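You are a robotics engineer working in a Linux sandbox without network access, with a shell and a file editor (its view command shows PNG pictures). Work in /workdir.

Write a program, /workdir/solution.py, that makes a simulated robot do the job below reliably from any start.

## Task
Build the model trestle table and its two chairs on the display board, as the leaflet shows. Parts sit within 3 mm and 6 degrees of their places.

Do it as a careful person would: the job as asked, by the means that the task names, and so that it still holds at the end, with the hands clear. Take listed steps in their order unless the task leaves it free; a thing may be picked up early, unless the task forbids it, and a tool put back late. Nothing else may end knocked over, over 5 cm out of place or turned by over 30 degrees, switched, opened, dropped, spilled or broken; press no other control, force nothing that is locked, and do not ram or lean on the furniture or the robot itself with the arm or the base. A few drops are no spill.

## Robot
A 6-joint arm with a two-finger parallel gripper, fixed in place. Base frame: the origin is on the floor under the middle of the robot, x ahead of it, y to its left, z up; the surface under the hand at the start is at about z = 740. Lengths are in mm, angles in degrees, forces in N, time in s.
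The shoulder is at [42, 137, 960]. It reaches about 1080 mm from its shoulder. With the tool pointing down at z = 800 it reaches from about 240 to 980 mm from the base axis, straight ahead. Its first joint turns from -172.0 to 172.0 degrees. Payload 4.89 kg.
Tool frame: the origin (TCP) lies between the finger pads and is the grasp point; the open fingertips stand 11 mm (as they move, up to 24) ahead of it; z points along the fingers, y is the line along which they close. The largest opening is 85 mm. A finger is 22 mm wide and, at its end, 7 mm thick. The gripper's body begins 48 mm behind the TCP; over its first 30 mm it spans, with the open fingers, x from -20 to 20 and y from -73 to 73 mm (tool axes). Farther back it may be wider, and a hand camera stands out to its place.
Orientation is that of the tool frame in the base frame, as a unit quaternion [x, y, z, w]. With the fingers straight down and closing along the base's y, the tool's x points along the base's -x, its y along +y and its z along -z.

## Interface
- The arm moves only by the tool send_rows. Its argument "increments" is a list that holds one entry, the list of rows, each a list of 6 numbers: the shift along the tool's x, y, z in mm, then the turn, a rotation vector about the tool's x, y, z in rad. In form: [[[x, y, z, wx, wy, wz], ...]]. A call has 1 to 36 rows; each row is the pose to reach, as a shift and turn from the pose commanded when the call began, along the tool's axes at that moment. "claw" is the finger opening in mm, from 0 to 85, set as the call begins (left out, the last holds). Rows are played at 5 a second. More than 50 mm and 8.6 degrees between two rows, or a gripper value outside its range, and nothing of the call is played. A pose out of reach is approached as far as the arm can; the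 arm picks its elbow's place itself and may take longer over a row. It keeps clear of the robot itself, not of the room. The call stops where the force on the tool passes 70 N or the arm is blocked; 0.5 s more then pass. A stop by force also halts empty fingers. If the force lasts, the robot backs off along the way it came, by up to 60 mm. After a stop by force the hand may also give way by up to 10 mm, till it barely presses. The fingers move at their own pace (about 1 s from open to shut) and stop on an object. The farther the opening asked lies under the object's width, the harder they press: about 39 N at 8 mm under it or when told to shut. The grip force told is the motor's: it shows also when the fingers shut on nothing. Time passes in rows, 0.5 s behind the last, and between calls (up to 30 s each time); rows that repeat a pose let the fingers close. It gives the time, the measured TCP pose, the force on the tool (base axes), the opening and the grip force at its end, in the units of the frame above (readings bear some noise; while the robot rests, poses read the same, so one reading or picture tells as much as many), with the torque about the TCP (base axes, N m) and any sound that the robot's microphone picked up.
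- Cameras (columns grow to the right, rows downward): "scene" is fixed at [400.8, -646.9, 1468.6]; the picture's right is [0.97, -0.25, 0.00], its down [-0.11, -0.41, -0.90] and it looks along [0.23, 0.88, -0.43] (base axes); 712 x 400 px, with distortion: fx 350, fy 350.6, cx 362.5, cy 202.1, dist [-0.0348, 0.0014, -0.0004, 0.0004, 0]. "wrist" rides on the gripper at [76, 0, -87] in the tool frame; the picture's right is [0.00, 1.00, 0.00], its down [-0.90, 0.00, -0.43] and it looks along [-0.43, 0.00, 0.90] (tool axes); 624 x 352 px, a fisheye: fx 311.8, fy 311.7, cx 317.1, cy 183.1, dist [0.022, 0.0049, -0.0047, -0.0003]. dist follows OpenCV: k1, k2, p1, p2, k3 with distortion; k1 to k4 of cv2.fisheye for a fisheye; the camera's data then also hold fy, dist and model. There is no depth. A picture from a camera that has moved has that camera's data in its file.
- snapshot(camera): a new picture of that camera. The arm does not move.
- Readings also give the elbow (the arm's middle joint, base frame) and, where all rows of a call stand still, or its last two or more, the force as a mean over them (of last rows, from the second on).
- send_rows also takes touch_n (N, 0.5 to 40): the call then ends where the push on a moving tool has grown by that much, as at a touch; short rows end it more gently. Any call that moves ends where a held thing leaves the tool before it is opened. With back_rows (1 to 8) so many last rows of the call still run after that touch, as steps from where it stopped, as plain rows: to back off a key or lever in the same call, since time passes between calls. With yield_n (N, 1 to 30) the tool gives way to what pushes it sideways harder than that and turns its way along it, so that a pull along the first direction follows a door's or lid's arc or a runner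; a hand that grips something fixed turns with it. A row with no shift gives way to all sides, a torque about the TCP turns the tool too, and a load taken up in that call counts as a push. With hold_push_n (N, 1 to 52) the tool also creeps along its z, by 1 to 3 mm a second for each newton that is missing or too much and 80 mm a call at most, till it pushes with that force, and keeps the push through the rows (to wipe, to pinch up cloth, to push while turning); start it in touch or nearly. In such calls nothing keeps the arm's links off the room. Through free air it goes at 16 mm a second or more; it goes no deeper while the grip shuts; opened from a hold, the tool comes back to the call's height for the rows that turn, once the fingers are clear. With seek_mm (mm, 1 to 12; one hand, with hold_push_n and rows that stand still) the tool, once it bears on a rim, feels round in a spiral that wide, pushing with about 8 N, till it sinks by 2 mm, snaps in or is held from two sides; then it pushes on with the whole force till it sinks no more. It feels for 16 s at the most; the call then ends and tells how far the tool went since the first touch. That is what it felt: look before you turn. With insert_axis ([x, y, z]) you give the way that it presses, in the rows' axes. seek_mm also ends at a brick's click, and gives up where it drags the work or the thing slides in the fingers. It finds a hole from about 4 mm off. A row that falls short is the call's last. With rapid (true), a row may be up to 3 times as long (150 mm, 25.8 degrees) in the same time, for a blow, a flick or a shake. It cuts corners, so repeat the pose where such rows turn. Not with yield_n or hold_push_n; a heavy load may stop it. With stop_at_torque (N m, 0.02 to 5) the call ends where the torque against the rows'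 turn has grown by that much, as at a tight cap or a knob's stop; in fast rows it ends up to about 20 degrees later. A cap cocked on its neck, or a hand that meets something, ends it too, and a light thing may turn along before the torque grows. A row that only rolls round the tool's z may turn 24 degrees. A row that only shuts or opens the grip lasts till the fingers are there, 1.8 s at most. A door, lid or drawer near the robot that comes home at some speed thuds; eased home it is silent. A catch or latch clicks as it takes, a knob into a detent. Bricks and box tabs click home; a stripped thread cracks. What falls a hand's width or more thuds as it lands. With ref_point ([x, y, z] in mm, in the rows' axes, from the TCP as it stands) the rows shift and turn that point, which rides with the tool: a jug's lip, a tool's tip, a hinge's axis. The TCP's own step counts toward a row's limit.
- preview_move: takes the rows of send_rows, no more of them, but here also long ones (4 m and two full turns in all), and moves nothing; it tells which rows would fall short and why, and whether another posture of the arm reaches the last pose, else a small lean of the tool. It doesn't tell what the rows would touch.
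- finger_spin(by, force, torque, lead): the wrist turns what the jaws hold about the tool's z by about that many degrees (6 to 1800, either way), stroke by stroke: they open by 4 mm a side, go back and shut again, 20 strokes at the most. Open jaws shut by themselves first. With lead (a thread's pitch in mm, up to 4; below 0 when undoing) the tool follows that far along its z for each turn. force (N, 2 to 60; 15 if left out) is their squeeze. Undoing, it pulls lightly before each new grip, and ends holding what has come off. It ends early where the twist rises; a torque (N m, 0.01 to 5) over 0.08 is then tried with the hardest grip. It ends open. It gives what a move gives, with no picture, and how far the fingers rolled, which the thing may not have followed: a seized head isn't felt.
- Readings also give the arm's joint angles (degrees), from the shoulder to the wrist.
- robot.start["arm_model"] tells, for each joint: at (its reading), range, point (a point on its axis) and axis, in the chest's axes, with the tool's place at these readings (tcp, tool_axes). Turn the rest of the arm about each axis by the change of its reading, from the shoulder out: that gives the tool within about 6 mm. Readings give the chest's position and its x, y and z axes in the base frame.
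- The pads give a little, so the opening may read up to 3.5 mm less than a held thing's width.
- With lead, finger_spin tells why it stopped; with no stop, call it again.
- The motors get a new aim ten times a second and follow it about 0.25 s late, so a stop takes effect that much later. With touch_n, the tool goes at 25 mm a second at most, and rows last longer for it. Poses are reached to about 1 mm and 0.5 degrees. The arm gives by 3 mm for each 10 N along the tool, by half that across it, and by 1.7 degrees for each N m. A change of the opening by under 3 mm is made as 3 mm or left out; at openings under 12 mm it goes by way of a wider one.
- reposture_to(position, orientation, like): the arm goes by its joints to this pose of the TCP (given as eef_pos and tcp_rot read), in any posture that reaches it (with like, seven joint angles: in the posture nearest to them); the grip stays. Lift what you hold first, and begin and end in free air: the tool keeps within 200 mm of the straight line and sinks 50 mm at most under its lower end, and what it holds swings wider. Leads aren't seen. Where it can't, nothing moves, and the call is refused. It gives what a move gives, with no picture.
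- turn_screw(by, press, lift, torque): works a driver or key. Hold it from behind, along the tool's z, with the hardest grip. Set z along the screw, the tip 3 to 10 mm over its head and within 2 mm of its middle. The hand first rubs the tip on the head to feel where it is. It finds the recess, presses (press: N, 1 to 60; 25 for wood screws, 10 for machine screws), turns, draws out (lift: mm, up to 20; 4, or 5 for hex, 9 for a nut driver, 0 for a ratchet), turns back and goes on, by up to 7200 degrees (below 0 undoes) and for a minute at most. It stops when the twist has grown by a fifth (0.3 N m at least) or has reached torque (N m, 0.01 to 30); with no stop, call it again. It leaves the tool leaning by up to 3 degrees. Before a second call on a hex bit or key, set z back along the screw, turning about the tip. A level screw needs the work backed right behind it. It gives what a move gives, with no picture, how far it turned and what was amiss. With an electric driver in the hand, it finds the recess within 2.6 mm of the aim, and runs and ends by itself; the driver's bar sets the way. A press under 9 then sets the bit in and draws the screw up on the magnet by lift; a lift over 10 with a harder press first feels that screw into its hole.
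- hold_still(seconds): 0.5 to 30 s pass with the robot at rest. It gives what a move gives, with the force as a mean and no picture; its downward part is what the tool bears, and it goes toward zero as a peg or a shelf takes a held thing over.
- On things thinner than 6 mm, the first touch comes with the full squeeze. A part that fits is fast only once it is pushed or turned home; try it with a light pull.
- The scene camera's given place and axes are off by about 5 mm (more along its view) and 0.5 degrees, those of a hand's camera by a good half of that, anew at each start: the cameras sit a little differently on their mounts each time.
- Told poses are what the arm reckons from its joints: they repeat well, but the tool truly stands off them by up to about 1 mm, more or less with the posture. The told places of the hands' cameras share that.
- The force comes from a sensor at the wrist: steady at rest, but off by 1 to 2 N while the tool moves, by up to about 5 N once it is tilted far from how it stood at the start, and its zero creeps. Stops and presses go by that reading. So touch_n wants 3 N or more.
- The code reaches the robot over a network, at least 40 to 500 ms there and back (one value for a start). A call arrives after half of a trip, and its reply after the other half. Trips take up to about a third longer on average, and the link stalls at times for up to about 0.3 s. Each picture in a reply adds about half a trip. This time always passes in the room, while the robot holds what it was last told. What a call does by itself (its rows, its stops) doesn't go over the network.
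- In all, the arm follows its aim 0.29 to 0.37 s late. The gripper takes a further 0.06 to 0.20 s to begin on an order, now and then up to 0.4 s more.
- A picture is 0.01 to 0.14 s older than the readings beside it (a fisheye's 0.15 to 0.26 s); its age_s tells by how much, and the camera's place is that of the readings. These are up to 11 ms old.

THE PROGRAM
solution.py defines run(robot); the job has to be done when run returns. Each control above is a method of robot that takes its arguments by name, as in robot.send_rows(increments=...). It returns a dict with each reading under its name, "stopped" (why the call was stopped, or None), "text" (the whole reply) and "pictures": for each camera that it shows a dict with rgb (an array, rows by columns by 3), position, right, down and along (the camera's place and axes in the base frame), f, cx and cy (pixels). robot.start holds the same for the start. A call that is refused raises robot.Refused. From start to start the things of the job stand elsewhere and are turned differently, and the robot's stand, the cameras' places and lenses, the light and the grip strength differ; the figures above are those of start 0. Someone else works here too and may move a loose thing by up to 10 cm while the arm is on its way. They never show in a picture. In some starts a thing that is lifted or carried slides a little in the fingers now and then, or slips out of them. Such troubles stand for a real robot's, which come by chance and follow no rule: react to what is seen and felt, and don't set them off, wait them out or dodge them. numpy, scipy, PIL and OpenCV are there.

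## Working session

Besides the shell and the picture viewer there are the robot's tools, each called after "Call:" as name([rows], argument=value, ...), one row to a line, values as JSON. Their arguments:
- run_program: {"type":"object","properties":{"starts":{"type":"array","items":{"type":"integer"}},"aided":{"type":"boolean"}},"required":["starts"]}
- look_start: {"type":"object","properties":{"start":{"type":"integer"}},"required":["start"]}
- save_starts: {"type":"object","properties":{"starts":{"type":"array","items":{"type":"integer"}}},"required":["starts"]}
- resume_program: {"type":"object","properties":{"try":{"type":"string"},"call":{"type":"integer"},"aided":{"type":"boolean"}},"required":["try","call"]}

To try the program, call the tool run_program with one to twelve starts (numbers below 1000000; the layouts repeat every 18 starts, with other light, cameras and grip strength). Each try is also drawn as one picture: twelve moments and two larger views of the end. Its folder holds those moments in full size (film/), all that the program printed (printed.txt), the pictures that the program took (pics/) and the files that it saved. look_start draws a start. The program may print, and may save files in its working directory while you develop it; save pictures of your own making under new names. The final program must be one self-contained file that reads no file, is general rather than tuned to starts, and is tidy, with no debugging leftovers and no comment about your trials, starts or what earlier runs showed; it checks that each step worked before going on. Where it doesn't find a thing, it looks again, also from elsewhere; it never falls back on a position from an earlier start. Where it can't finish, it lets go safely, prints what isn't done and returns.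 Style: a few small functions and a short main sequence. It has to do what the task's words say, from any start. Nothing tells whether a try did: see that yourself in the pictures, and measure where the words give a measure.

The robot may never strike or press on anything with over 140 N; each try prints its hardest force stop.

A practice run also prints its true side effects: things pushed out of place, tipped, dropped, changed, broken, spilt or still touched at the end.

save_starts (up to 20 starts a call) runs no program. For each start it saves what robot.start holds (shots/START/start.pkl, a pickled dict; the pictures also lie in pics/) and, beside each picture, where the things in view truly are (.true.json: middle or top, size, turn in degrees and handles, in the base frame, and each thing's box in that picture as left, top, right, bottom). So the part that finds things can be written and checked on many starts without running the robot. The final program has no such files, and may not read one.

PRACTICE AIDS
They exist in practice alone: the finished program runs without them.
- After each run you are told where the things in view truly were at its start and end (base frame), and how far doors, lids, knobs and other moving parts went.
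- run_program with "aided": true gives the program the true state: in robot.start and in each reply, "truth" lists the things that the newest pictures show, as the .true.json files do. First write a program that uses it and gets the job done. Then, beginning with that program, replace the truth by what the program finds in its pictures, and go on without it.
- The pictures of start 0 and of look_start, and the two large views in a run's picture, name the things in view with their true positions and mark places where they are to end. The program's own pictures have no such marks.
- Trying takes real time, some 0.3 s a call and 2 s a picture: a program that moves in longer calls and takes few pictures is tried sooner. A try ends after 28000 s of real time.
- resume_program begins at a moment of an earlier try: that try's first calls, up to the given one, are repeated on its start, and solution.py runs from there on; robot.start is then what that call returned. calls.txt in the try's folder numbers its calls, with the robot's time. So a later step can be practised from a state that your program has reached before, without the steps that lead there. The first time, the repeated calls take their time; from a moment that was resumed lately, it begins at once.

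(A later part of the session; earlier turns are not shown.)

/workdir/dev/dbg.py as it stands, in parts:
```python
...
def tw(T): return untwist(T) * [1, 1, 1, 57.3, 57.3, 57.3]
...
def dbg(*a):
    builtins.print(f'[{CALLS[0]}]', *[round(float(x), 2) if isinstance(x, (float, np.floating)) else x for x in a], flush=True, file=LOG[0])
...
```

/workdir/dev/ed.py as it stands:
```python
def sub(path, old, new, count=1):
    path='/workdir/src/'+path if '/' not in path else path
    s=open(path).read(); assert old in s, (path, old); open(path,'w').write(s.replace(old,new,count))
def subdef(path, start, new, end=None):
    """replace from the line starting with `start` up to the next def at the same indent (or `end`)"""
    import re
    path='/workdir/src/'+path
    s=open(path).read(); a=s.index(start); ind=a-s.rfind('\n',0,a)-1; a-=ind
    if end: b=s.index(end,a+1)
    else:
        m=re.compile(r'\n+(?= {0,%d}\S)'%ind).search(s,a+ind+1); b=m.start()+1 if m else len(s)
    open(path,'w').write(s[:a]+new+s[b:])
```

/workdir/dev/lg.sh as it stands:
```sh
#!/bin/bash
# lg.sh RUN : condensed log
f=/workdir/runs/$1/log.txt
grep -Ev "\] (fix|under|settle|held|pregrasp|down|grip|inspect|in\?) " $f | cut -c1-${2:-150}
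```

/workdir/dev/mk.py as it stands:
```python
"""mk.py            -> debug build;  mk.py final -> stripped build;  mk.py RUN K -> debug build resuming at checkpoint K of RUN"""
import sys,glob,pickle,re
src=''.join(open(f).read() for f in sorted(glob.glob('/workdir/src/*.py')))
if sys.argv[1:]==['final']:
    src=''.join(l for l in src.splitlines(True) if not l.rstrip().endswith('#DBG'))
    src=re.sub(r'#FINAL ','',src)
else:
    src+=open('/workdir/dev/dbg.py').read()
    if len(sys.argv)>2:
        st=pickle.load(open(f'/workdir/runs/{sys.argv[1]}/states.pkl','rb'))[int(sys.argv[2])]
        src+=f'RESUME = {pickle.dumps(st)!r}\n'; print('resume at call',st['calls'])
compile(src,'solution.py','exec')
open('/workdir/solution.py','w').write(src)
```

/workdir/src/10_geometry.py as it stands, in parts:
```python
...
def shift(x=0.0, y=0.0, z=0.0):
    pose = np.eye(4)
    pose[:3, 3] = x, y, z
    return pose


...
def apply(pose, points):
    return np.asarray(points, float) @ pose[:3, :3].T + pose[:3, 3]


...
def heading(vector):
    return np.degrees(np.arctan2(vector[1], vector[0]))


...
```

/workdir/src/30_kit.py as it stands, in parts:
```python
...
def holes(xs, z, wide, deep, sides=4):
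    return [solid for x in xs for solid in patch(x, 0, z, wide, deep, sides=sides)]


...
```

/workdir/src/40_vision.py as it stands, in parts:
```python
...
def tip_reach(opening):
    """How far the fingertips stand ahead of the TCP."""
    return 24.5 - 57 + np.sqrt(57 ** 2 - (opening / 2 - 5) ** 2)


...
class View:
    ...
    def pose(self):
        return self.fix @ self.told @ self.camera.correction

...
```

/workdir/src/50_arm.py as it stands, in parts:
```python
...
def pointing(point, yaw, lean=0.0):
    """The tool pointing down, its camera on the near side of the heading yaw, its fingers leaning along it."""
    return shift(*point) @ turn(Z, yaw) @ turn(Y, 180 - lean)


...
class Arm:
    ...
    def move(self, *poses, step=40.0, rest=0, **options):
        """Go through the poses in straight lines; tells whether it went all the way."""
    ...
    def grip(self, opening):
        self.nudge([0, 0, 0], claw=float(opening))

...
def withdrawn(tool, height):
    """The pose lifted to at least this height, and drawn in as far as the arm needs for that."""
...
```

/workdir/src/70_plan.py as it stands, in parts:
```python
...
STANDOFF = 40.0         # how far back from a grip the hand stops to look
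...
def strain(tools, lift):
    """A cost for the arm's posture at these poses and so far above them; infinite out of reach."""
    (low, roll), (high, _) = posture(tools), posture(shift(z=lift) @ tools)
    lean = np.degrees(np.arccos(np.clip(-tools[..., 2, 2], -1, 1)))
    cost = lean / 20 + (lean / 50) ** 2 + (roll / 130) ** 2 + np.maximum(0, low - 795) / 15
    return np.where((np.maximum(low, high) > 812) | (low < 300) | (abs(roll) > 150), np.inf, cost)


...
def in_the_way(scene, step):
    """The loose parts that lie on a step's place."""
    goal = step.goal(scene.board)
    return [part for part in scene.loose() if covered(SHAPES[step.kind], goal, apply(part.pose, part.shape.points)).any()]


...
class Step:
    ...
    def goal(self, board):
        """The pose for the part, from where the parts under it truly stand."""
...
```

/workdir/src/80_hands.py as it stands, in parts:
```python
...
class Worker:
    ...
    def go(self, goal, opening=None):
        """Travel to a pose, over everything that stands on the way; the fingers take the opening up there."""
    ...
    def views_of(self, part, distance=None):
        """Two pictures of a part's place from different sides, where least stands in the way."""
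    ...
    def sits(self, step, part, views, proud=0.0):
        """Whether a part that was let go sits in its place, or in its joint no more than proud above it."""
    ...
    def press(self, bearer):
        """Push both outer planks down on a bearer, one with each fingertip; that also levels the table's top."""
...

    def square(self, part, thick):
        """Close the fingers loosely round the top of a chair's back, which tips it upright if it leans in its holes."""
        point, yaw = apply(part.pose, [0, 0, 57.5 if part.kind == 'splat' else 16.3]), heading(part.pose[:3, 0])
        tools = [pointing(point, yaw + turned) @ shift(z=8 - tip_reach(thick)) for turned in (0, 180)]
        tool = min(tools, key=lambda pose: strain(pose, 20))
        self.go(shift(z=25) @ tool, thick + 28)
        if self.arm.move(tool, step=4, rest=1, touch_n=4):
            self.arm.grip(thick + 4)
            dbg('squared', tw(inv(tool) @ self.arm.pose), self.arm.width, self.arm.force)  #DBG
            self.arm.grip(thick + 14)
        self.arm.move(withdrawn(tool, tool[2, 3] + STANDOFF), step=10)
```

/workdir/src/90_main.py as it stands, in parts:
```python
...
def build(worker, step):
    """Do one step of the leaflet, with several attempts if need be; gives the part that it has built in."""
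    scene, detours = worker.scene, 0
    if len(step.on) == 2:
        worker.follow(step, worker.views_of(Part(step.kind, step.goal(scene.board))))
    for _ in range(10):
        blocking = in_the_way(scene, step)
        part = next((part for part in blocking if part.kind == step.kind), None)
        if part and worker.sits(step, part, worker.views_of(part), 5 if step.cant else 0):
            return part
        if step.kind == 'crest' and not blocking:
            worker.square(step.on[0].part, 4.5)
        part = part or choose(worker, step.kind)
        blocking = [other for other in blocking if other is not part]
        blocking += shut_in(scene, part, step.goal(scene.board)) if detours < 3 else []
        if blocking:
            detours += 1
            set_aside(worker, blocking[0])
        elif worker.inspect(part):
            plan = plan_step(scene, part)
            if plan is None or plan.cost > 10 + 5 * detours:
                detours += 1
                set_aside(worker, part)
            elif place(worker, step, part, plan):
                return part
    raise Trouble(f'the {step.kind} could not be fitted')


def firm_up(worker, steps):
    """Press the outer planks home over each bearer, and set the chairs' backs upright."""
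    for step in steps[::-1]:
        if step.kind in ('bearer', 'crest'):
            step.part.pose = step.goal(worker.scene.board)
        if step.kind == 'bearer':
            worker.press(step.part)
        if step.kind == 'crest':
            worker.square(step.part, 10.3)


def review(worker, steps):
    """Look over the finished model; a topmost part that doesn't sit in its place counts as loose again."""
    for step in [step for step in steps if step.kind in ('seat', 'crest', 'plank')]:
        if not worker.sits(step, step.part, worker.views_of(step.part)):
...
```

```bash
cd /workdir && python - <<'E'
import sys; sys.path.insert(0,'/workdir/dev')
from ed import *
subdef('80_hands.py','def square(','''    def square(self, splat):
        """Close the fingers round the top of a chair's back, which tips it upright if it leans in its holes."""
        point, yaw = apply(splat.pose, [0, 0, 51 + tip_reach(9)]), heading(splat.pose[:3, 0])
        tool = min((pointing(point, yaw + turned) for turned in (0, 180)), key=lambda pose: strain(pose, 20))
        self.go(shift(z=38) @ tool, 40)
        if self.arm.move(tool, step=4, rest=1, touch_n=4):
            self.arm.grip(9.5)
            dbg('squared', tw(inv(tool) @ self.arm.pose), self.arm.width, self.arm.force)  #DBG
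            self.arm.grip(26)
        self.arm.move(withdrawn(tool, tool[2, 3] + STANDOFF), step=10)
''')
sub('90_main.py','''        blocking = in_the_way(scene, step)
        part = next((part for part in blocking if part.kind == step.kind), None)
        if part and worker.sits(step, part, worker.views_of(part), 5 if step.cant else 0):
            return part
        if step.kind == 'crest' and not blocking:
            worker.square(step.on[0].part, 4.5)
''','''        if step.kind == 'crest':
            worker.square(step.on[0].part)
        blocking = in_the_way(scene, step)
        part = next((part for part in blocking if part.kind == step.kind), None)
        if part and worker.sits(step, part, worker.views_of(part), 5 if step.cant else 0):
            return part
''')
subdef('90_main.py','def firm_up(','''def firm_up(worker):
    """Press the outer planks home over each bearer, and set the chairs' backs upright."""
    steps, board = worker.scene.steps, worker.scene.board
    for step in [step for step in steps if step.kind == 'bearer']:
        step.part.pose = step.goal(board)
        worker.press(step.part)
    for step in [step for step in steps if step.kind == 'splat']:
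        worker.square(step.part)
''')
sub('90_main.py','firm_up(worker, steps)','firm_up(worker)')
E
python dev/mk.py 018_start35 18
```

```text
resume at call 478
```

Call:
resume_program(try="018_start35", call=478, aided=true)

```text
start 35: the program ran to its end; ended at 1325 s after 103 calls; force stops 0; side effects: none; picture: runs/019_start35/film.png
truly, at the start (base frame, mm): table foot middle [576.0, 259.0, 750.0], turned 38.0 degrees; lower arch middle [688.0, 245.0, 766.0], turned -48.0 degrees; upper arch middle [766.0, 600.0, 759.0], turned -93.0 degrees; table bearer middle [579.0, 200.0, 748.0], turned 44.0 degrees; chair frame middle [671.0, 403.0, 769.0], turned -45.0 degrees; chair splat middle [763.0, 502.0, 776.0], turned -45.0 degrees; crest rail middle [522.0, 398.0, 748.0], turned -73.0 degrees; leather seat middle [834.0, 234.0, 747.0], turned 162.0 degrees; table foot middle [682.0, 154.0, 750.0], turned 51.0 degrees; lower arch middle [870.0, 346.0, 766.0], turned -76.0 degrees; upper arch middle [689.0, 317.0, 759.0], turned 104.0 degrees; table bearer middle [300.0, 544.0, 755.0], turned 76.0 degrees; chair frame middle [458.0, 359.0, 769.0], turned -177.0 degrees; chair splat middle [831.0, 434.0, 776.0], turned -45.0 degrees; crest rail middle [590.0, 331.0, 748.0], turned -91.0 degrees; leather seat middle [965.0, 524.0, 747.0], turned 169.0 degrees
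truly, at the end (base frame, mm): table foot middle [575.0, 507.0, 764.0], turned 135.0 degrees; chair frame middle [555.0, 679.0, 777.0], turned -45.0 degrees; chair splat middle [570.0, 694.0, 830.0], turned -45.0 degrees; crest rail middle [569.0, 694.0, 864.0], turned -46.0 degrees; leather seat middle [552.0, 675.0, 809.0], turned 135.0 degrees; table foot middle [464.0, 617.0, 764.0], turned 135.0 degrees; table bearer middle [576.0, 508.0, 843.0], turned 136.0 degrees; chair frame middle [637.0, 597.0, 777.0], turned -45.0 degrees; chair splat middle [652.0, 612.0, 830.0], turned -45.0 degrees; crest rail middle [652.0, 612.0, 864.0], turned -44.0 degrees; leather seat middle [634.0, 594.0, 809.0], turned 135.0 degrees; table plank middle [552.0, 595.0, 848.0], turned 136.0 degrees; table plank middle [521.0, 562.0, 848.0], turned 136.0 degrees; table plank middle [488.0, 529.0, 848.0], turned 136.0 degrees; display board middle [542.0, 585.0, 751.0], turned -45.0 degrees; short batten rest middle [367.0, 473.0, 746.0], turned -45.0 degrees
the table and both chairs are built
```

```bash
cd /workdir; dev/lg.sh 019_start35 170 | head -70
```

```text
[478] === step 18 cpu 1
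[487] plan plank [  0.     0.    23.74 180.01  -0.     0.  ] 44.4 58.4 3.31 4.75
[498] insert err [ 0.26 -0.5  -4.83  0.09  0.44  0.16] [0.6 1.6 2.2] [0.1, -0.02, -0.07]  None
[506] verify [ 0.45  0.12 -1.74  0.63  0.18 -0.08] 0.77 offset 2.44 home 0.56 0.19
[506] === step 19 cpu 5
[514] plan plank [  0.     0.    23.74 180.01  -0.     0.  ] 44.4 58.4 3.69 4.73
[525] insert err [ 0.37  0.02 -5.7   0.06 -0.23 -0.16] [-1.3  0.7  1.5] [-0.21, -0.12, -0.07] row 9: the force on the tool  None
[533] verify [-0.25  0.86 -3.   -1.46  0.05 -0.19] 0.83 offset 3.77 home 0.41 0.49
[533] === step 20 cpu 10
[535] pressed [-0.07  0.53 -0.56 -0.04 -0.11  0.06] 85.6 
[538] pressed [-0.3   0.5  -0.76  0.11 -0.04 -0.01] 85.2 stopped in row 17:
[543] squared [ 0.06 -0.13 -0.27  0.26  0.02  0.29] 10.8 [-0.8  0.3  0.7]
[549] squared [-0.59  0.14  0.26  0.32 -0.13 -0.37] 10.8 [-0.7  0.7  0.6]
[556] verify [ 0.83  0.14  0.29 -0.02  0.14  0.31] 0.57 offset 1.01 home 0.48 0.13
[560] verify [-0.05  0.16  0.04 -0.   -0.01 -0.1 ] 0.75 offset 0.22 home 0.69 0.07
[564] verify [-0.3   0.09  0.39 -0.21  0.07 -0.29] 0.55 offset 0.61 home 0.54 0.15
[568] verify [ 0.37  0.21  0.12 -0.52 -0.17  0.42] 0.48 offset 0.73 home 0.44 0.24
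[572] verify [ 0.2  -0.05 -0.9  -0.09 -0.42  0.11] 0.79 offset 1.91 home 0.63 0.33
[576] verify [-0.5   0.5  -0.82  0.44  0.02  0.27] 0.73 offset 1.57 home 0.69 0.37
[580] verify [ 0.76  1.59 -1.07 -0.29 -0.21  0.03] 0.82 offset 2.39 home 0.42 0.41
[581] >>> the table and both chairs are built
```

View /workdir/runs/019_start35/film.png

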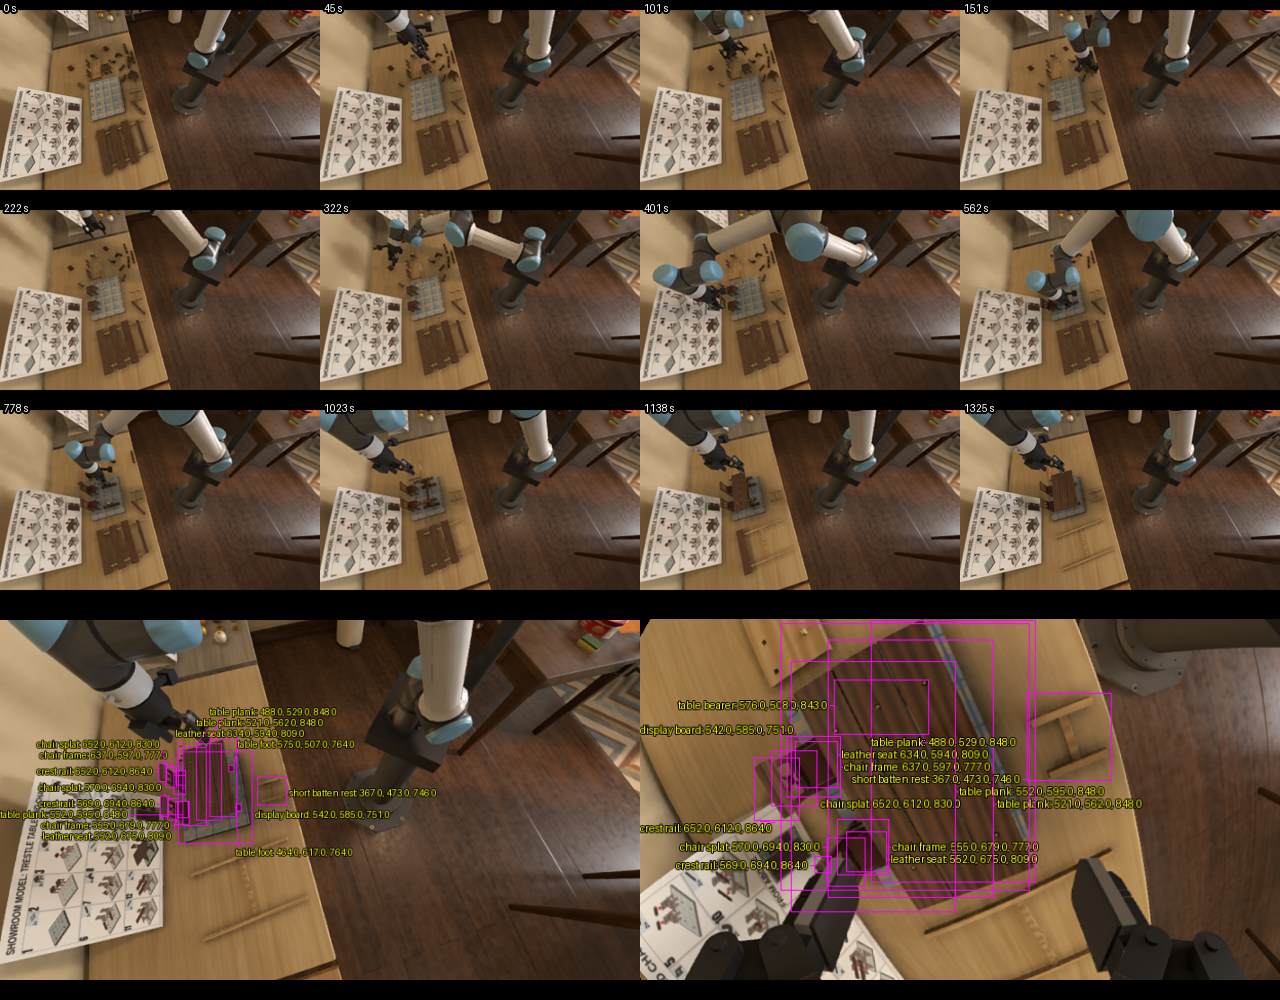

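```bash
cd /workdir && python dev/mk.py
```

```text
(no output)
```

Call:
run_program(starts=[36,38,39,42,46,51,40,45,47,49,50,52], aided=true)

```text
start 36: the program ran to its end; ended at 1198 s after 479 calls; force stops 0; side effects: none; picture: runs/020_start36/film.png
truly, at the start (base frame, mm): table foot middle [678.0, 128.0, 750.0], turned 29.0 degrees; lower arch middle [630.0, 244.0, 766.0], turned -41.0 degrees; upper arch middle [728.0, 179.0, 759.0], turned -143.0 degrees; table bearer middle [306.0, 360.0, 748.0], turned 48.0 degrees; chair frame middle [772.0, -32.0, 769.0], turned 129.0 degrees; chair splat middle [788.0, 351.0, 776.0], turned -45.0 degrees; crest rail middle [700.0, -8.0, 748.0], turned 61.0 degrees; leather seat middle [814.0, 133.0, 747.0], turned 45.0 degrees; table foot middle [563.0, 135.0, 750.0], turned 68.0 degrees; lower arch middle [484.0, 205.0, 766.0], turned 28.0 degrees; upper arch middle [668.0, 523.0, 759.0], turned 28.0 degrees; table bearer middle [449.0, 325.0, 760.0], turned -141.0 degrees; chair frame middle [739.0, 556.0, 769.0], turned 178.0 degrees; chair splat middle [856.0, 283.0, 776.0], turned -45.0 degrees; crest rail middle [746.0, 67.0, 748.0], turned -121.0 degrees; leather seat middle [916.0, 183.0, 747.0], turned 113.0 degrees
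truly, at the end (base frame, mm): table foot middle [678.0, 128.0, 750.0], turned 29.0 degrees; lower arch middle [630.0, 244.0, 766.0], turned -41.0 degrees; upper arch middle [728.0, 179.0, 759.0], turned -143.0 degrees; table bearer middle [306.0, 360.0, 748.0], turned 48.0 degrees; chair frame middle [636.0, 456.0, 777.0], turned -45.0 degrees; chair splat middle [651.0, 471.0, 830.0], turned -45.0 degrees; crest rail middle [738.0, -1.0, 745.0], turned 151.0 degrees; leather seat middle [634.0, 452.0, 809.0], turned -45.0 degrees; table foot middle [563.0, 135.0, 750.0], turned 68.0 degrees; lower arch middle [484.0, 221.0, 766.0], turned 30.0 degrees; upper arch middle [668.0, 523.0, 759.0], turned 28.0 degrees; table bearer middle [449.0, 325.0, 760.0], turned -141.0 degrees; chair frame middle [555.0, 537.0, 777.0], turned -45.0 degrees; chair splat middle [570.0, 552.0, 830.0], turned -45.0 degrees; crest rail middle [570.0, 553.0, 864.0], turned -45.0 degrees; leather seat middle [551.0, 535.0, 809.0], turned 135.0 degrees
the crest has slipped from the fingers
the crest has slipped from the fingers
stopped: the crest could not be fitted
not built in: crest, foot, foot, lower, lower, stretcher, upper, upper, bearer, bearer, plank, plank, plank

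start 38: the program ran to its end; ended at 1450 s after 607 calls; force stops 0; side effects: none; picture: runs/020_start38/film.png
truly, at the start (base frame, mm): table foot middle [602.0, 225.0, 750.0], turned 43.0 degrees; lower arch middle [872.0, 108.0, 766.0], turned -49.0 degrees; upper arch middle [701.0, 636.0, 759.0], turned -121.0 degrees; table bearer middle [343.0, 493.0, 748.0], turned -88.0 degrees; chair frame middle [959.0, 360.0, 769.0], turned -41.0 degrees; chair splat middle [795.0, 458.0, 776.0], turned -45.0 degrees; crest rail middle [711.0, 221.0, 748.0], turned -116.0 degrees; leather seat middle [763.0, 297.0, 747.0], turned 151.0 degrees; table foot middle [693.0, 111.0, 750.0], turned 45.0 degrees; lower arch middle [892.0, 298.0, 766.0], turned 167.0 degrees; upper arch middle [856.0, 504.0, 759.0], turned -175.0 degrees; table bearer middle [545.0, 375.0, 756.0], turned 46.0 degrees; chair frame middle [664.0, 333.0, 769.0], turned -53.0 degrees; chair splat middle [864.0, 390.0, 776.0], turned -45.0 degrees; crest rail middle [799.0, 136.0, 748.0], turned -144.0 degrees; leather seat middle [818.0, 243.0, 747.0], turned -52.0 degrees
truly, at the end (base frame, mm): table foot middle [611.0, 472.0, 764.0], turned 135.0 degrees; lower arch middle [501.0, 583.0, 792.0], turned -45.0 degrees; chair frame middle [672.0, 561.0, 777.0], turned -45.0 degrees; chair splat middle [604.0, 659.0, 830.0], turned -45.0 degrees; crest rail middle [605.0, 659.0, 864.0], turned -45.0 degrees; leather seat middle [587.0, 642.0, 809.0], turned 135.0 degrees; table foot middle [500.0, 582.0, 764.0], turned 135.0 degrees; lower arch middle [611.0, 472.0, 792.0], turned 135.0 degrees; table bearer middle [612.0, 472.0, 843.0], turned 135.0 degrees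; chair frame middle [590.0, 644.0, 777.0], turned -45.0 degrees; chair splat middle [687.0, 576.0, 830.0], turned -45.0 degrees; crest rail middle [687.0, 576.0, 864.0], turned -45.0 degrees; leather seat middle [669.0, 558.0, 809.0], turned -46.0 degrees; table stretcher middle [556.0, 527.0, 800.0], turned 135.0 degrees; table plank middle [557.0, 527.0, 848.0], turned 135.0 degrees; table plank middle [589.0, 560.0, 848.0], turned 135.0 degrees
the frame is not where it was seen
the crest has slipped from the fingers
the table and both chairs are built

start 39: the program ran to its end; ended at 1187 s after 521 calls; force stops 0; side effects: none; picture: runs/020_start39/film.png
truly, at the start (base frame, mm): table foot middle [524.0, 193.0, 750.0], turned 130.0 degrees; lower arch middle [811.0, -12.0, 766.0], turned -72.0 degrees; upper arch middle [785.0, 89.0, 759.0], turned -131.0 degrees; table bearer middle [393.0, 265.0, 760.0], turned -133.0 degrees; chair frame middle [810.0, 484.0, 769.0], turned 149.0 degrees; chair splat middle [772.0, 338.0, 776.0], turned -45.0 degrees; crest rail middle [716.0, 13.0, 748.0], turned 43.0 degrees; leather seat middle [867.0, 33.0, 747.0], turned -116.0 degrees; table foot middle [652.0, 251.0, 750.0], turned 96.0 degrees; lower arch middle [961.0, 357.0, 766.0], turned 37.0 degrees; upper arch middle [563.0, 137.0, 759.0], turned -138.0 degrees; table bearer middle [463.0, 272.0, 760.0], turned 40.0 degrees; chair frame middle [720.0, 167.0, 769.0], turned -31.0 degrees; chair splat middle [840.0, 270.0, 776.0], turned -45.0 degrees; crest rail middle [820.0, 135.0, 748.0], turned -160.0 degrees; leather seat middle [682.0, 88.0, 747.0], turned -119.0 degrees
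truly, at the end (base frame, mm): table foot middle [574.0, 366.0, 764.0], turned 135.0 degrees; lower arch middle [465.0, 476.0, 792.0], turned -45.0 degrees; chair frame middle [636.0, 456.0, 777.0], turned -45.0 degrees; chair splat middle [570.0, 553.0, 830.0], turned -45.0 degrees; crest rail middle [570.0, 553.0, 864.0], turned 135.0 degrees; leather seat middle [633.0, 452.0, 809.0], turned 135.0 degrees; table foot middle [465.0, 476.0, 764.0], turned 135.0 degrees; lower arch middle [574.0, 365.0, 792.0], turned -45.0 degrees; table bearer middle [574.0, 365.0, 843.0], turned 135.0 degrees; chair frame middle [555.0, 537.0, 777.0], turned -45.0 degrees; chair splat middle [651.0, 471.0, 830.0], turned -45.0 degrees; crest rail middle [651.0, 471.0, 864.0], turned 134.0 degrees; leather seat middle [552.0, 534.0, 809.0], turned 135.0 degrees; table stretcher middle [520.0, 421.0, 800.0], turned -45.0 degrees; table plank middle [487.0, 389.0, 848.0], turned -46.0 degrees; table plank middle [553.0, 454.0, 848.0], turned -46.0 degrees
the table and both chairs are built

start 42: the program ran to its end; ended at 1377 s after 606 calls; force stops 0; side effects: none; picture: runs/020_start42/film.png
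truly, at the start (base frame, mm): table foot middle [644.0, 17.0, 750.0], turned 154.0 degrees; lower arch middle [498.0, 110.0, 766.0], turned -66.0 degrees; upper arch middle [515.0, 617.0, 759.0], turned 26.0 degrees; table bearer middle [283.0, 360.0, 760.0], turned 50.0 degrees; chair frame middle [482.0, 311.0, 769.0], turned 38.0 degrees; chair splat middle [650.0, 425.0, 776.0], turned -46.0 degrees; crest rail middle [398.0, 300.0, 748.0], turned -17.0 degrees; leather seat middle [765.0, 182.0, 747.0], turned 167.0 degrees; table foot middle [557.0, 166.0, 750.0], turned -107.0 degrees; lower arch middle [573.0, 293.0, 766.0], turned -165.0 degrees; upper arch middle [642.0, 108.0, 747.0], turned 100.0 degrees; table bearer middle [306.0, 390.0, 760.0], turned 50.0 degrees; chair frame middle [741.0, 87.0, 769.0], turned -38.0 degrees; chair splat middle [716.0, 356.0, 776.0], turned -46.0 degrees; crest rail middle [453.0, 237.0, 748.0], turned -91.0 degrees; leather seat middle [682.0, 156.0, 747.0], turned 159.0 degrees
truly, at the end (base frame, mm): table foot middle [434.0, 437.0, 764.0], turned 135.0 degrees; lower arch middle [323.0, 546.0, 792.0], turned -45.0 degrees; table bearer middle [435.0, 437.0, 843.0], turned 136.0 degrees; chair frame middle [495.0, 526.0, 777.0], turned -45.0 degrees; chair splat middle [428.0, 623.0, 830.0], turned -45.0 degrees; crest rail middle [428.0, 623.0, 864.0], turned 136.0 degrees; leather seat middle [492.0, 523.0, 809.0], turned 135.0 degrees; table foot middle [323.0, 547.0, 764.0], turned -45.0 degrees; lower arch middle [434.0, 437.0, 792.0], turned 135.0 degrees; chair frame middle [413.0, 609.0, 777.0], turned -45.0 degrees; chair splat middle [510.0, 541.0, 830.0], turned -45.0 degrees; crest rail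 middle [510.0, 541.0, 864.0], turned -45.0 degrees; leather seat middle [410.0, 606.0, 809.0], turned -45.0 degrees; table stretcher middle [379.0, 492.0, 800.0], turned 135.0 degrees; table plank middle [380.0, 491.0, 848.0], turned 136.0 degrees; table plank middle [411.0, 524.0, 848.0], turned 136.0 degrees
the table and both chairs are built

start 46: the program ran to its end; ended at 1134 s after 529 calls; force stops 0; side effects: none; picture: runs/020_start46/film.png
truly, at the start (base frame, mm): table foot middle [575.0, 183.0, 750.0], turned -132.0 degrees; lower arch middle [754.0, 129.0, 766.0], turned -158.0 degrees; upper arch middle [825.0, 46.0, 759.0], turned -112.0 degrees; table bearer middle [443.0, 336.0, 760.0], turned 45.0 degrees; chair frame middle [901.0, 400.0, 769.0], turned -126.0 degrees; chair splat middle [780.0, 389.0, 776.0], turned -42.0 degrees; crest rail middle [788.0, 551.0, 748.0], turned -27.0 degrees; leather seat middle [835.0, 138.0, 747.0], turned -62.0 degrees; table foot middle [684.0, 97.0, 750.0], turned 53.0 degrees; lower arch middle [916.0, 206.0, 766.0], turned -146.0 degrees; upper arch middle [848.0, 95.0, 760.0], turned -142.0 degrees; table bearer middle [366.0, 334.0, 748.0], turned -130.0 degrees; chair frame middle [634.0, 242.0, 769.0], turned 117.0 degrees; chair splat middle [851.0, 325.0, 776.0], turned -42.0 degrees; crest rail middle [765.0, 217.0, 748.0], turned 62.0 degrees; leather seat middle [981.0, 316.0, 747.0], turned -72.0 degrees
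truly, at the end (base frame, mm): chair frame middle [590.0, 573.0, 777.0], turned -45.0 degrees; chair splat middle [604.0, 588.0, 830.0], turned -45.0 degrees; crest rail middle [687.0, 506.0, 864.0], turned -45.0 degrees; leather seat middle [586.0, 571.0, 811.0], turned -45.0 degrees; table bearer middle [610.0, 401.0, 843.0], turned -45.0 degrees; chair frame middle [672.0, 491.0, 777.0], turned -45.0 degrees; chair splat middle [687.0, 506.0, 830.0], turned -45.0 degrees; crest rail middle [604.0, 588.0, 864.0], turned 136.0 degrees; leather seat middle [670.0, 488.0, 809.0], turned -45.0 degrees; table plank middle [555.0, 457.0, 848.0], turned 135.0 degrees; table plank middle [523.0, 424.0, 848.0], turned 135.0 degrees; table plank middle [588.0, 489.0, 848.0], turned 134.0 degrees; display board middle [578.0, 479.0, 751.0], turned -45.0 degrees; short batten rest middle [459.0, 353.0, 746.0], turned -45.0 degrees; parts block middle [795.0, 335.0, 749.0], turned -42.0 degrees; long batten rest middle [322.0, 694.0, 746.0], turned -37.0 degrees
the upper is not where it was seen
the table and both chairs are built

start 51: the program ran to its end; ended at 1235 s after 559 calls; force stops 0; side effects: none; picture: runs/020_start51/film.png
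truly, at the start (base frame, mm): table foot middle [508.0, 157.0, 750.0], turned 44.0 degrees; lower arch middle [886.0, 193.0, 766.0], turned -100.0 degrees; upper arch middle [771.0, 409.0, 759.0], turned -110.0 degrees; table bearer middle [284.0, 421.0, 760.0], turned 50.0 degrees; chair frame middle [611.0, 297.0, 769.0], turned -141.0 degrees; chair splat middle [734.0, 361.0, 776.0], turned -43.0 degrees; crest rail middle [628.0, 199.0, 748.0], turned -106.0 degrees; leather seat middle [804.0, 22.0, 747.0], turned -55.0 degrees; table foot middle [705.0, -11.0, 750.0], turned -120.0 degrees; lower arch middle [842.0, 123.0, 766.0], turned -106.0 degrees; upper arch middle [735.0, 495.0, 759.0], turned 120.0 degrees; table bearer middle [336.0, 440.0, 760.0], turned 53.0 degrees; chair frame middle [732.0, 155.0, 769.0], turned -108.0 degrees; chair splat middle [804.0, 296.0, 776.0], turned -43.0 degrees; crest rail middle [619.0, 97.0, 748.0], turned 140.0 degrees; leather seat middle [411.0, 331.0, 747.0], turned 160.0 degrees
truly, at the end (base frame, mm): table foot middle [539.0, 401.0, 764.0], turned 135.0 degrees; lower arch middle [539.0, 400.0, 792.0], turned -45.0 degrees; chair frame middle [601.0, 490.0, 777.0], turned -45.0 degrees; chair splat middle [535.0, 588.0, 830.0], turned -45.0 degrees; crest rail middle [535.0, 588.0, 864.0], turned -45.0 degrees; leather seat middle [598.0, 488.0, 809.0], turned -45.0 degrees; table foot middle [429.0, 511.0, 764.0], turned -45.0 degrees; lower arch middle [430.0, 511.0, 792.0], turned -46.0 degrees; table bearer middle [540.0, 400.0, 843.0], turned 135.0 degrees; chair frame middle [519.0, 573.0, 777.0], turned -45.0 degrees; chair splat middle [616.0, 506.0, 830.0], turned -45.0 degrees; crest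 rail middle [616.0, 506.0, 864.0], turned 135.0 degrees; leather seat middle [517.0, 570.0, 809.0], turned 135.0 degrees; table stretcher middle [485.0, 456.0, 800.0], turned 135.0 degrees; table plank middle [485.0, 455.0, 848.0], turned 135.0 degrees; table plank middle [517.0, 488.0, 848.0], turned 135.0 degrees
the crest is not where it was seen
the table and both chairs are built

start 40: the program ran to its end; ended at 814 s after 379 calls; force stops 0; side effects: none; picture: runs/020_start40/film.png
truly, at the start (base frame, mm): table foot middle [474.0, -283.0, 750.0], turned -45.0 degrees; lower arch middle [872.0, -434.0, 766.0], turned 49.0 degrees; upper arch middle [389.0, -546.0, 759.0], turned -177.0 degrees; table bearer middle [692.0, -24.0, 748.0], turned 120.0 degrees; chair frame middle [660.0, -647.0, 769.0], turned 179.0 degrees; chair splat middle [691.0, -489.0, 776.0], turned -135.0 degrees; crest rail middle [542.0, -354.0, 748.0], turned -20.0 degrees; leather seat middle [426.0, -584.0, 747.0], turned 57.0 degrees; table foot middle [371.0, -385.0, 750.0], turned -45.0 degrees; lower arch middle [571.0, -195.0, 766.0], turned 154.0 degrees; upper arch middle [466.0, -590.0, 761.0], turned -123.0 degrees; table bearer middle [684.0, -174.0, 760.0], turned 141.0 degrees; chair frame middle [555.0, -609.0, 769.0], turned 46.0 degrees; chair splat middle [624.0, -557.0, 776.0], turned -135.0 degrees; crest rail middle [536.0, -427.0, 748.0], turned 105.0 degrees; leather seat middle [393.0, -475.0, 747.0], turned -43.0 degrees
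truly, at the end (base frame, mm): table foot middle [474.0, -283.0, 750.0], turned -45.0 degrees; lower arch middle [444.0, -478.0, 766.0], turned 45.0 degrees; upper arch middle [389.0, -546.0, 759.0], turned -177.0 degrees; table bearer middle [692.0, -24.0, 748.0], turned 120.0 degrees; chair frame middle [809.0, -354.0, 777.0], turned -135.0 degrees; chair splat middle [824.0, -369.0, 830.0], turned -135.0 degrees; crest rail middle [905.0, -287.0, 864.0], turned 45.0 degrees; leather seat middle [807.0, -351.0, 809.0], turned 45.0 degrees; table foot middle [371.0, -385.0, 750.0], turned -45.0 degrees; lower arch middle [571.0, -195.0, 766.0], turned 154.0 degrees; upper arch middle [461.0, -587.0, 759.0], turned -123.0 degrees; table bearer middle [684.0, -174.0, 760.0], turned 141.0 degrees; chair frame middle [891.0, -272.0, 777.0], turned -135.0 degrees; chair splat middle [906.0, -287.0, 830.0], turned -135.0 degrees; crest rail middle [536.0, -427.0, 748.0], turned 105.0 degrees; leather seat middle [888.0, -268.0, 809.0], turned 45.0 degrees
the frame is not where it was seen
the crest was not gripped as planned
stopped: the crest could not be fitted
not built in: crest, foot, foot, lower, lower, stretcher, upper, upper, bearer, bearer, plank, plank, plank

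start 45: the program ran to its end; ended at 1286 s after 563 calls; force stops 0; side effects: none; picture: runs/020_start45/film.png
truly, at the start (base frame, mm): table foot middle [529.0, 296.0, 750.0], turned -125.0 degrees; lower arch middle [613.0, 314.0, 766.0], turned -151.0 degrees; upper arch middle [916.0, 462.0, 759.0], turned 172.0 degrees; table bearer middle [395.0, 378.0, 748.0], turned -133.0 degrees; chair frame middle [687.0, 339.0, 769.0], turned -42.0 degrees; chair splat middle [790.0, 459.0, 776.0], turned -32.0 degrees; crest rail middle [722.0, 608.0, 748.0], turned -64.0 degrees; leather seat middle [904.0, 575.0, 747.0], turned -163.0 degrees; table foot middle [829.0, 75.0, 750.0], turned -166.0 degrees; lower arch middle [686.0, 201.0, 766.0], turned 153.0 degrees; upper arch middle [955.0, 355.0, 759.0], turned 8.0 degrees; table bearer middle [437.0, 397.0, 760.0], turned 51.0 degrees; chair frame middle [808.0, 205.0, 769.0], turned 86.0 degrees; chair splat middle [871.0, 408.0, 776.0], turned -32.0 degrees; crest rail middle [722.0, 266.0, 748.0], turned -11.0 degrees; leather seat middle [919.0, 211.0, 747.0], turned 115.0 degrees
truly, at the end (base frame, mm): table foot middle [500.0, 582.0, 764.0], turned -45.0 degrees; lower arch middle [611.0, 472.0, 792.0], turned -45.0 degrees; table bearer middle [612.0, 471.0, 843.0], turned -45.0 degrees; chair frame middle [590.0, 644.0, 777.0], turned -45.0 degrees; chair splat middle [605.0, 659.0, 830.0], turned -45.0 degrees; crest rail middle [605.0, 659.0, 864.0], turned -45.0 degrees; leather seat middle [670.0, 558.0, 809.0], turned 135.0 degrees; table foot middle [611.0, 472.0, 764.0], turned -45.0 degrees; lower arch middle [501.0, 582.0, 792.0], turned 135.0 degrees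; chair frame middle [672.0, 561.0, 777.0], turned -45.0 degrees; chair splat middle [686.0, 576.0, 830.0], turned -45.0 degrees; crest rail middle [686.0, 577.0, 864.0], turned -45.0 degrees; leather seat middle [587.0, 641.0, 809.0], turned 135.0 degrees; table stretcher middle [556.0, 527.0, 800.0], turned 135.0 degrees; table plank middle [589.0, 559.0, 848.0], turned 135.0 degrees; table plank middle [557.0, 527.0, 848.0], turned 135.0 degrees
the table and both chairs are built

start 47: the program ran to its end; ended at 1329 s after 537 calls; force stops 0; side effects: none; picture: runs/020_start47/film.png
truly, at the start (base frame, mm): table foot middle [467.0, 268.0, 750.0], turned 54.0 degrees; lower arch middle [507.0, 310.0, 766.0], turned -136.0 degrees; upper arch middle [424.0, 376.0, 759.0], turned 14.0 degrees; table bearer middle [241.0, 549.0, 748.0], turned 77.0 degrees; chair frame middle [677.0, 275.0, 769.0], turned -52.0 degrees; chair splat middle [684.0, 484.0, 776.0], turned -11.0 degrees; crest rail middle [859.0, 238.0, 748.0], turned -35.0 degrees; leather seat middle [680.0, 94.0, 747.0], turned 29.0 degrees; table foot middle [591.0, 167.0, 750.0], turned -112.0 degrees; lower arch middle [540.0, 383.0, 766.0], turned -128.0 degrees; upper arch middle [728.0, 147.0, 759.0], turned 40.0 degrees; table bearer middle [600.0, 663.0, 748.0], turned -120.0 degrees; chair frame middle [613.0, 338.0, 769.0], turned 134.0 degrees; chair splat middle [778.0, 465.0, 776.0], turned -11.0 degrees; crest rail middle [359.0, 357.0, 748.0], turned 5.0 degrees; leather seat middle [867.0, 513.0, 747.0], turned -142.0 degrees
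truly, at the end (base frame, mm): table foot middle [504.0, 507.0, 764.0], turned 135.0 degrees; lower arch middle [504.0, 507.0, 792.0], turned -45.0 degrees; chair frame middle [484.0, 679.0, 777.0], turned -45.0 degrees; chair splat middle [498.0, 694.0, 830.0], turned -45.0 degrees; crest rail middle [498.0, 695.0, 864.0], turned -45.0 degrees; leather seat middle [481.0, 676.0, 809.0], turned 135.0 degrees; table foot middle [394.0, 617.0, 764.0], turned -45.0 degrees; lower arch middle [394.0, 617.0, 792.0], turned -45.0 degrees; table bearer middle [504.0, 507.0, 843.0], turned -45.0 degrees; chair frame middle [566.0, 597.0, 777.0], turned -45.0 degrees; chair splat middle [581.0, 612.0, 830.0], turned -45.0 degrees; crest rail middle [581.0, 612.0, 864.0], turned -45.0 degrees; leather seat middle [561.0, 597.0, 811.0], turned 135.0 degrees; table stretcher middle [449.0, 562.0, 800.0], turned 135.0 degrees; table plank middle [449.0, 562.0, 848.0], turned 135.0 degrees; table plank middle [481.0, 594.0, 848.0], turned 135.0 degrees
the frame is not where it was seen
the table and both chairs are built

start 49: the program ran to its end; ended at 1213 s after 542 calls; force stops 0; side effects: none; picture: runs/020_start49/film.png
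truly, at the start (base frame, mm): table foot middle [632.0, 190.0, 750.0], turned 137.0 degrees; lower arch middle [601.0, 254.0, 766.0], turned 140.0 degrees; upper arch middle [716.0, 463.0, 759.0], turned -144.0 degrees; table bearer middle [340.0, 360.0, 760.0], turned 32.0 degrees; chair frame middle [865.0, 155.0, 769.0], turned 37.0 degrees; chair splat middle [730.0, 370.0, 776.0], turned -50.0 degrees; crest rail middle [615.0, 71.0, 748.0], turned -139.0 degrees; leather seat middle [745.0, 166.0, 747.0], turned 44.0 degrees; table foot middle [459.0, 263.0, 750.0], turned -51.0 degrees; lower arch middle [723.0, 74.0, 766.0], turned -130.0 degrees; upper arch middle [844.0, 371.0, 759.0], turned -149.0 degrees; table bearer middle [381.0, 385.0, 760.0], turned 32.0 degrees; chair frame middle [724.0, 543.0, 769.0], turned 126.0 degrees; chair splat middle [792.0, 297.0, 776.0], turned -50.0 degrees; crest rail middle [917.0, 115.0, 748.0], turned 71.0 degrees; leather seat middle [555.0, 197.0, 747.0], turned 139.0 degrees
truly, at the end (base frame, mm): table foot middle [539.0, 401.0, 764.0], turned 135.0 degrees; chair frame middle [519.0, 572.0, 777.0], turned -45.0 degrees; chair splat middle [534.0, 588.0, 830.0], turned -45.0 degrees; crest rail middle [616.0, 506.0, 864.0], turned -45.0 degrees; leather seat middle [516.0, 570.0, 809.0], turned -46.0 degrees; table foot middle [429.0, 511.0, 764.0], turned -45.0 degrees; table bearer middle [540.0, 401.0, 843.0], turned -44.0 degrees; chair frame middle [601.0, 491.0, 777.0], turned -45.0 degrees; chair splat middle [616.0, 506.0, 830.0], turned -45.0 degrees; crest rail middle [534.0, 588.0, 864.0], turned 135.0 degrees; leather seat middle [599.0, 488.0, 809.0], turned 135.0 degrees; table plank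 middle [516.0, 489.0, 848.0], turned 135.0 degrees; table plank middle [452.0, 423.0, 848.0], turned 136.0 degrees; table plank middle [484.0, 456.0, 848.0], turned 135.0 degrees; display board middle [507.0, 479.0, 751.0], turned -45.0 degrees; short batten rest middle [360.0, 373.0, 746.0], turned -58.0 degrees
the frame is not where it was seen
the table and both chairs are built

start 50: the program ran to its end; ended at 1190 s after 534 calls; force stops 0; side effects: none; picture: runs/020_start50/film.png
truly, at the start (base frame, mm): table foot middle [487.0, 290.0, 750.0], turned 120.0 degrees; lower arch middle [841.0, 428.0, 766.0], turned 93.0 degrees; upper arch middle [772.0, 136.0, 759.0], turned 91.0 degrees; table bearer middle [358.0, 364.0, 756.0], turned -103.0 degrees; chair frame middle [591.0, 345.0, 769.0], turned -96.0 degrees; chair splat middle [715.0, 444.0, 776.0], turned -46.0 degrees; crest rail middle [535.0, 207.0, 748.0], turned 114.0 degrees; leather seat middle [680.0, 209.0, 747.0], turned -128.0 degrees; table foot middle [625.0, 133.0, 750.0], turned 83.0 degrees; lower arch middle [938.0, 397.0, 766.0], turned -71.0 degrees; upper arch middle [718.0, 258.0, 759.0], turned -114.0 degrees; table bearer middle [360.0, 477.0, 757.0], turned 49.0 degrees; chair frame middle [890.0, 247.0, 769.0], turned 74.0 degrees; chair splat middle [782.0, 374.0, 776.0], turned -46.0 degrees; crest rail middle [738.0, 67.0, 748.0], turned -117.0 degrees; leather seat middle [834.0, 180.0, 747.0], turned 83.0 degrees
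truly, at the end (base frame, mm): table foot middle [429.0, 582.0, 764.0], turned 135.0 degrees; chair frame middle [519.0, 643.0, 777.0], turned -45.0 degrees; chair splat middle [616.0, 577.0, 830.0], turned -45.0 degrees; crest rail middle [533.0, 658.0, 864.0], turned 136.0 degrees; leather seat middle [516.0, 641.0, 809.0], turned 135.0 degrees; table foot middle [540.0, 472.0, 764.0], turned 135.0 degrees; table bearer middle [541.0, 472.0, 843.0], turned 135.0 degrees; chair frame middle [602.0, 562.0, 777.0], turned -45.0 degrees; chair splat middle [534.0, 658.0, 830.0], turned -45.0 degrees; crest rail middle [616.0, 577.0, 864.0], turned -45.0 degrees; leather seat middle [599.0, 559.0, 809.0], turned 135.0 degrees; table plank middle [485.0, 527.0, 848.0], turned 136.0 degrees; table plank middle [518.0, 559.0, 848.0], turned 136.0 degrees; table plank middle [453.0, 494.0, 848.0], turned 136.0 degrees; display board middle [507.0, 549.0, 751.0], turned -45.0 degrees; short batten rest middle [396.0, 409.0, 746.0], turned -35.0 degrees
the table and both chairs are built

start 52: the program ran to its end; ended at 1302 s after 597 calls; force stops 0; side effects: none; picture: runs/020_start52/film.png
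truly, at the start (base frame, mm): table foot middle [543.0, 167.0, 750.0], turned 53.0 degrees; lower arch middle [553.0, 252.0, 766.0], turned 30.0 degrees; upper arch middle [659.0, 372.0, 759.0], turned -60.0 degrees; table bearer middle [400.0, 222.0, 748.0], turned 33.0 degrees; chair frame middle [619.0, 290.0, 769.0], turned -49.0 degrees; chair splat middle [737.0, 373.0, 776.0], turned -45.0 degrees; crest rail middle [444.0, 254.0, 748.0], turned 151.0 degrees; leather seat middle [859.0, 375.0, 747.0], turned -3.0 degrees; table foot middle [696.0, 21.0, 750.0], turned -18.0 degrees; lower arch middle [711.0, 506.0, 766.0], turned -94.0 degrees; upper arch middle [786.0, 401.0, 759.0], turned -28.0 degrees; table bearer middle [387.0, 356.0, 760.0], turned 43.0 degrees; chair frame middle [713.0, 212.0, 769.0], turned 46.0 degrees; chair splat middle [805.0, 305.0, 776.0], turned -45.0 degrees; crest rail middle [830.0, 129.0, 748.0], turned -17.0 degrees; leather seat middle [652.0, 142.0, 747.0], turned 112.0 degrees
truly, at the end (base frame, mm): table foot middle [539.0, 401.0, 764.0], turned 135.0 degrees; lower arch middle [429.0, 511.0, 792.0], turned 135.0 degrees; table bearer middle [539.0, 401.0, 843.0], turned 135.0 degrees; chair frame middle [519.0, 573.0, 777.0], turned -45.0 degrees; chair splat middle [534.0, 588.0, 830.0], turned -45.0 degrees; crest rail middle [535.0, 588.0, 864.0], turned 135.0 degrees; leather seat middle [516.0, 570.0, 809.0], turned -45.0 degrees; table foot middle [430.0, 511.0, 764.0], turned -45.0 degrees; lower arch middle [539.0, 401.0, 792.0], turned -45.0 degrees; chair frame middle [601.0, 490.0, 777.0], turned -45.0 degrees; chair splat middle [616.0, 505.0, 830.0], turned -45.0 degrees; crest rail middle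 [617.0, 505.0, 864.0], turned -45.0 degrees; leather seat middle [598.0, 488.0, 809.0], turned 135.0 degrees; table stretcher middle [484.0, 456.0, 800.0], turned 135.0 degrees; table plank middle [483.0, 456.0, 848.0], turned 135.0 degrees; table plank middle [516.0, 489.0, 848.0], turned 135.0 degrees
the foot is not where it was seen
the fingers met something beside the upper
the fingers met something beside the upper
the plank has slipped from the fingers
the fingers met something beside the plank
the fingers met something beside the plank
the table and both chairs are built
```

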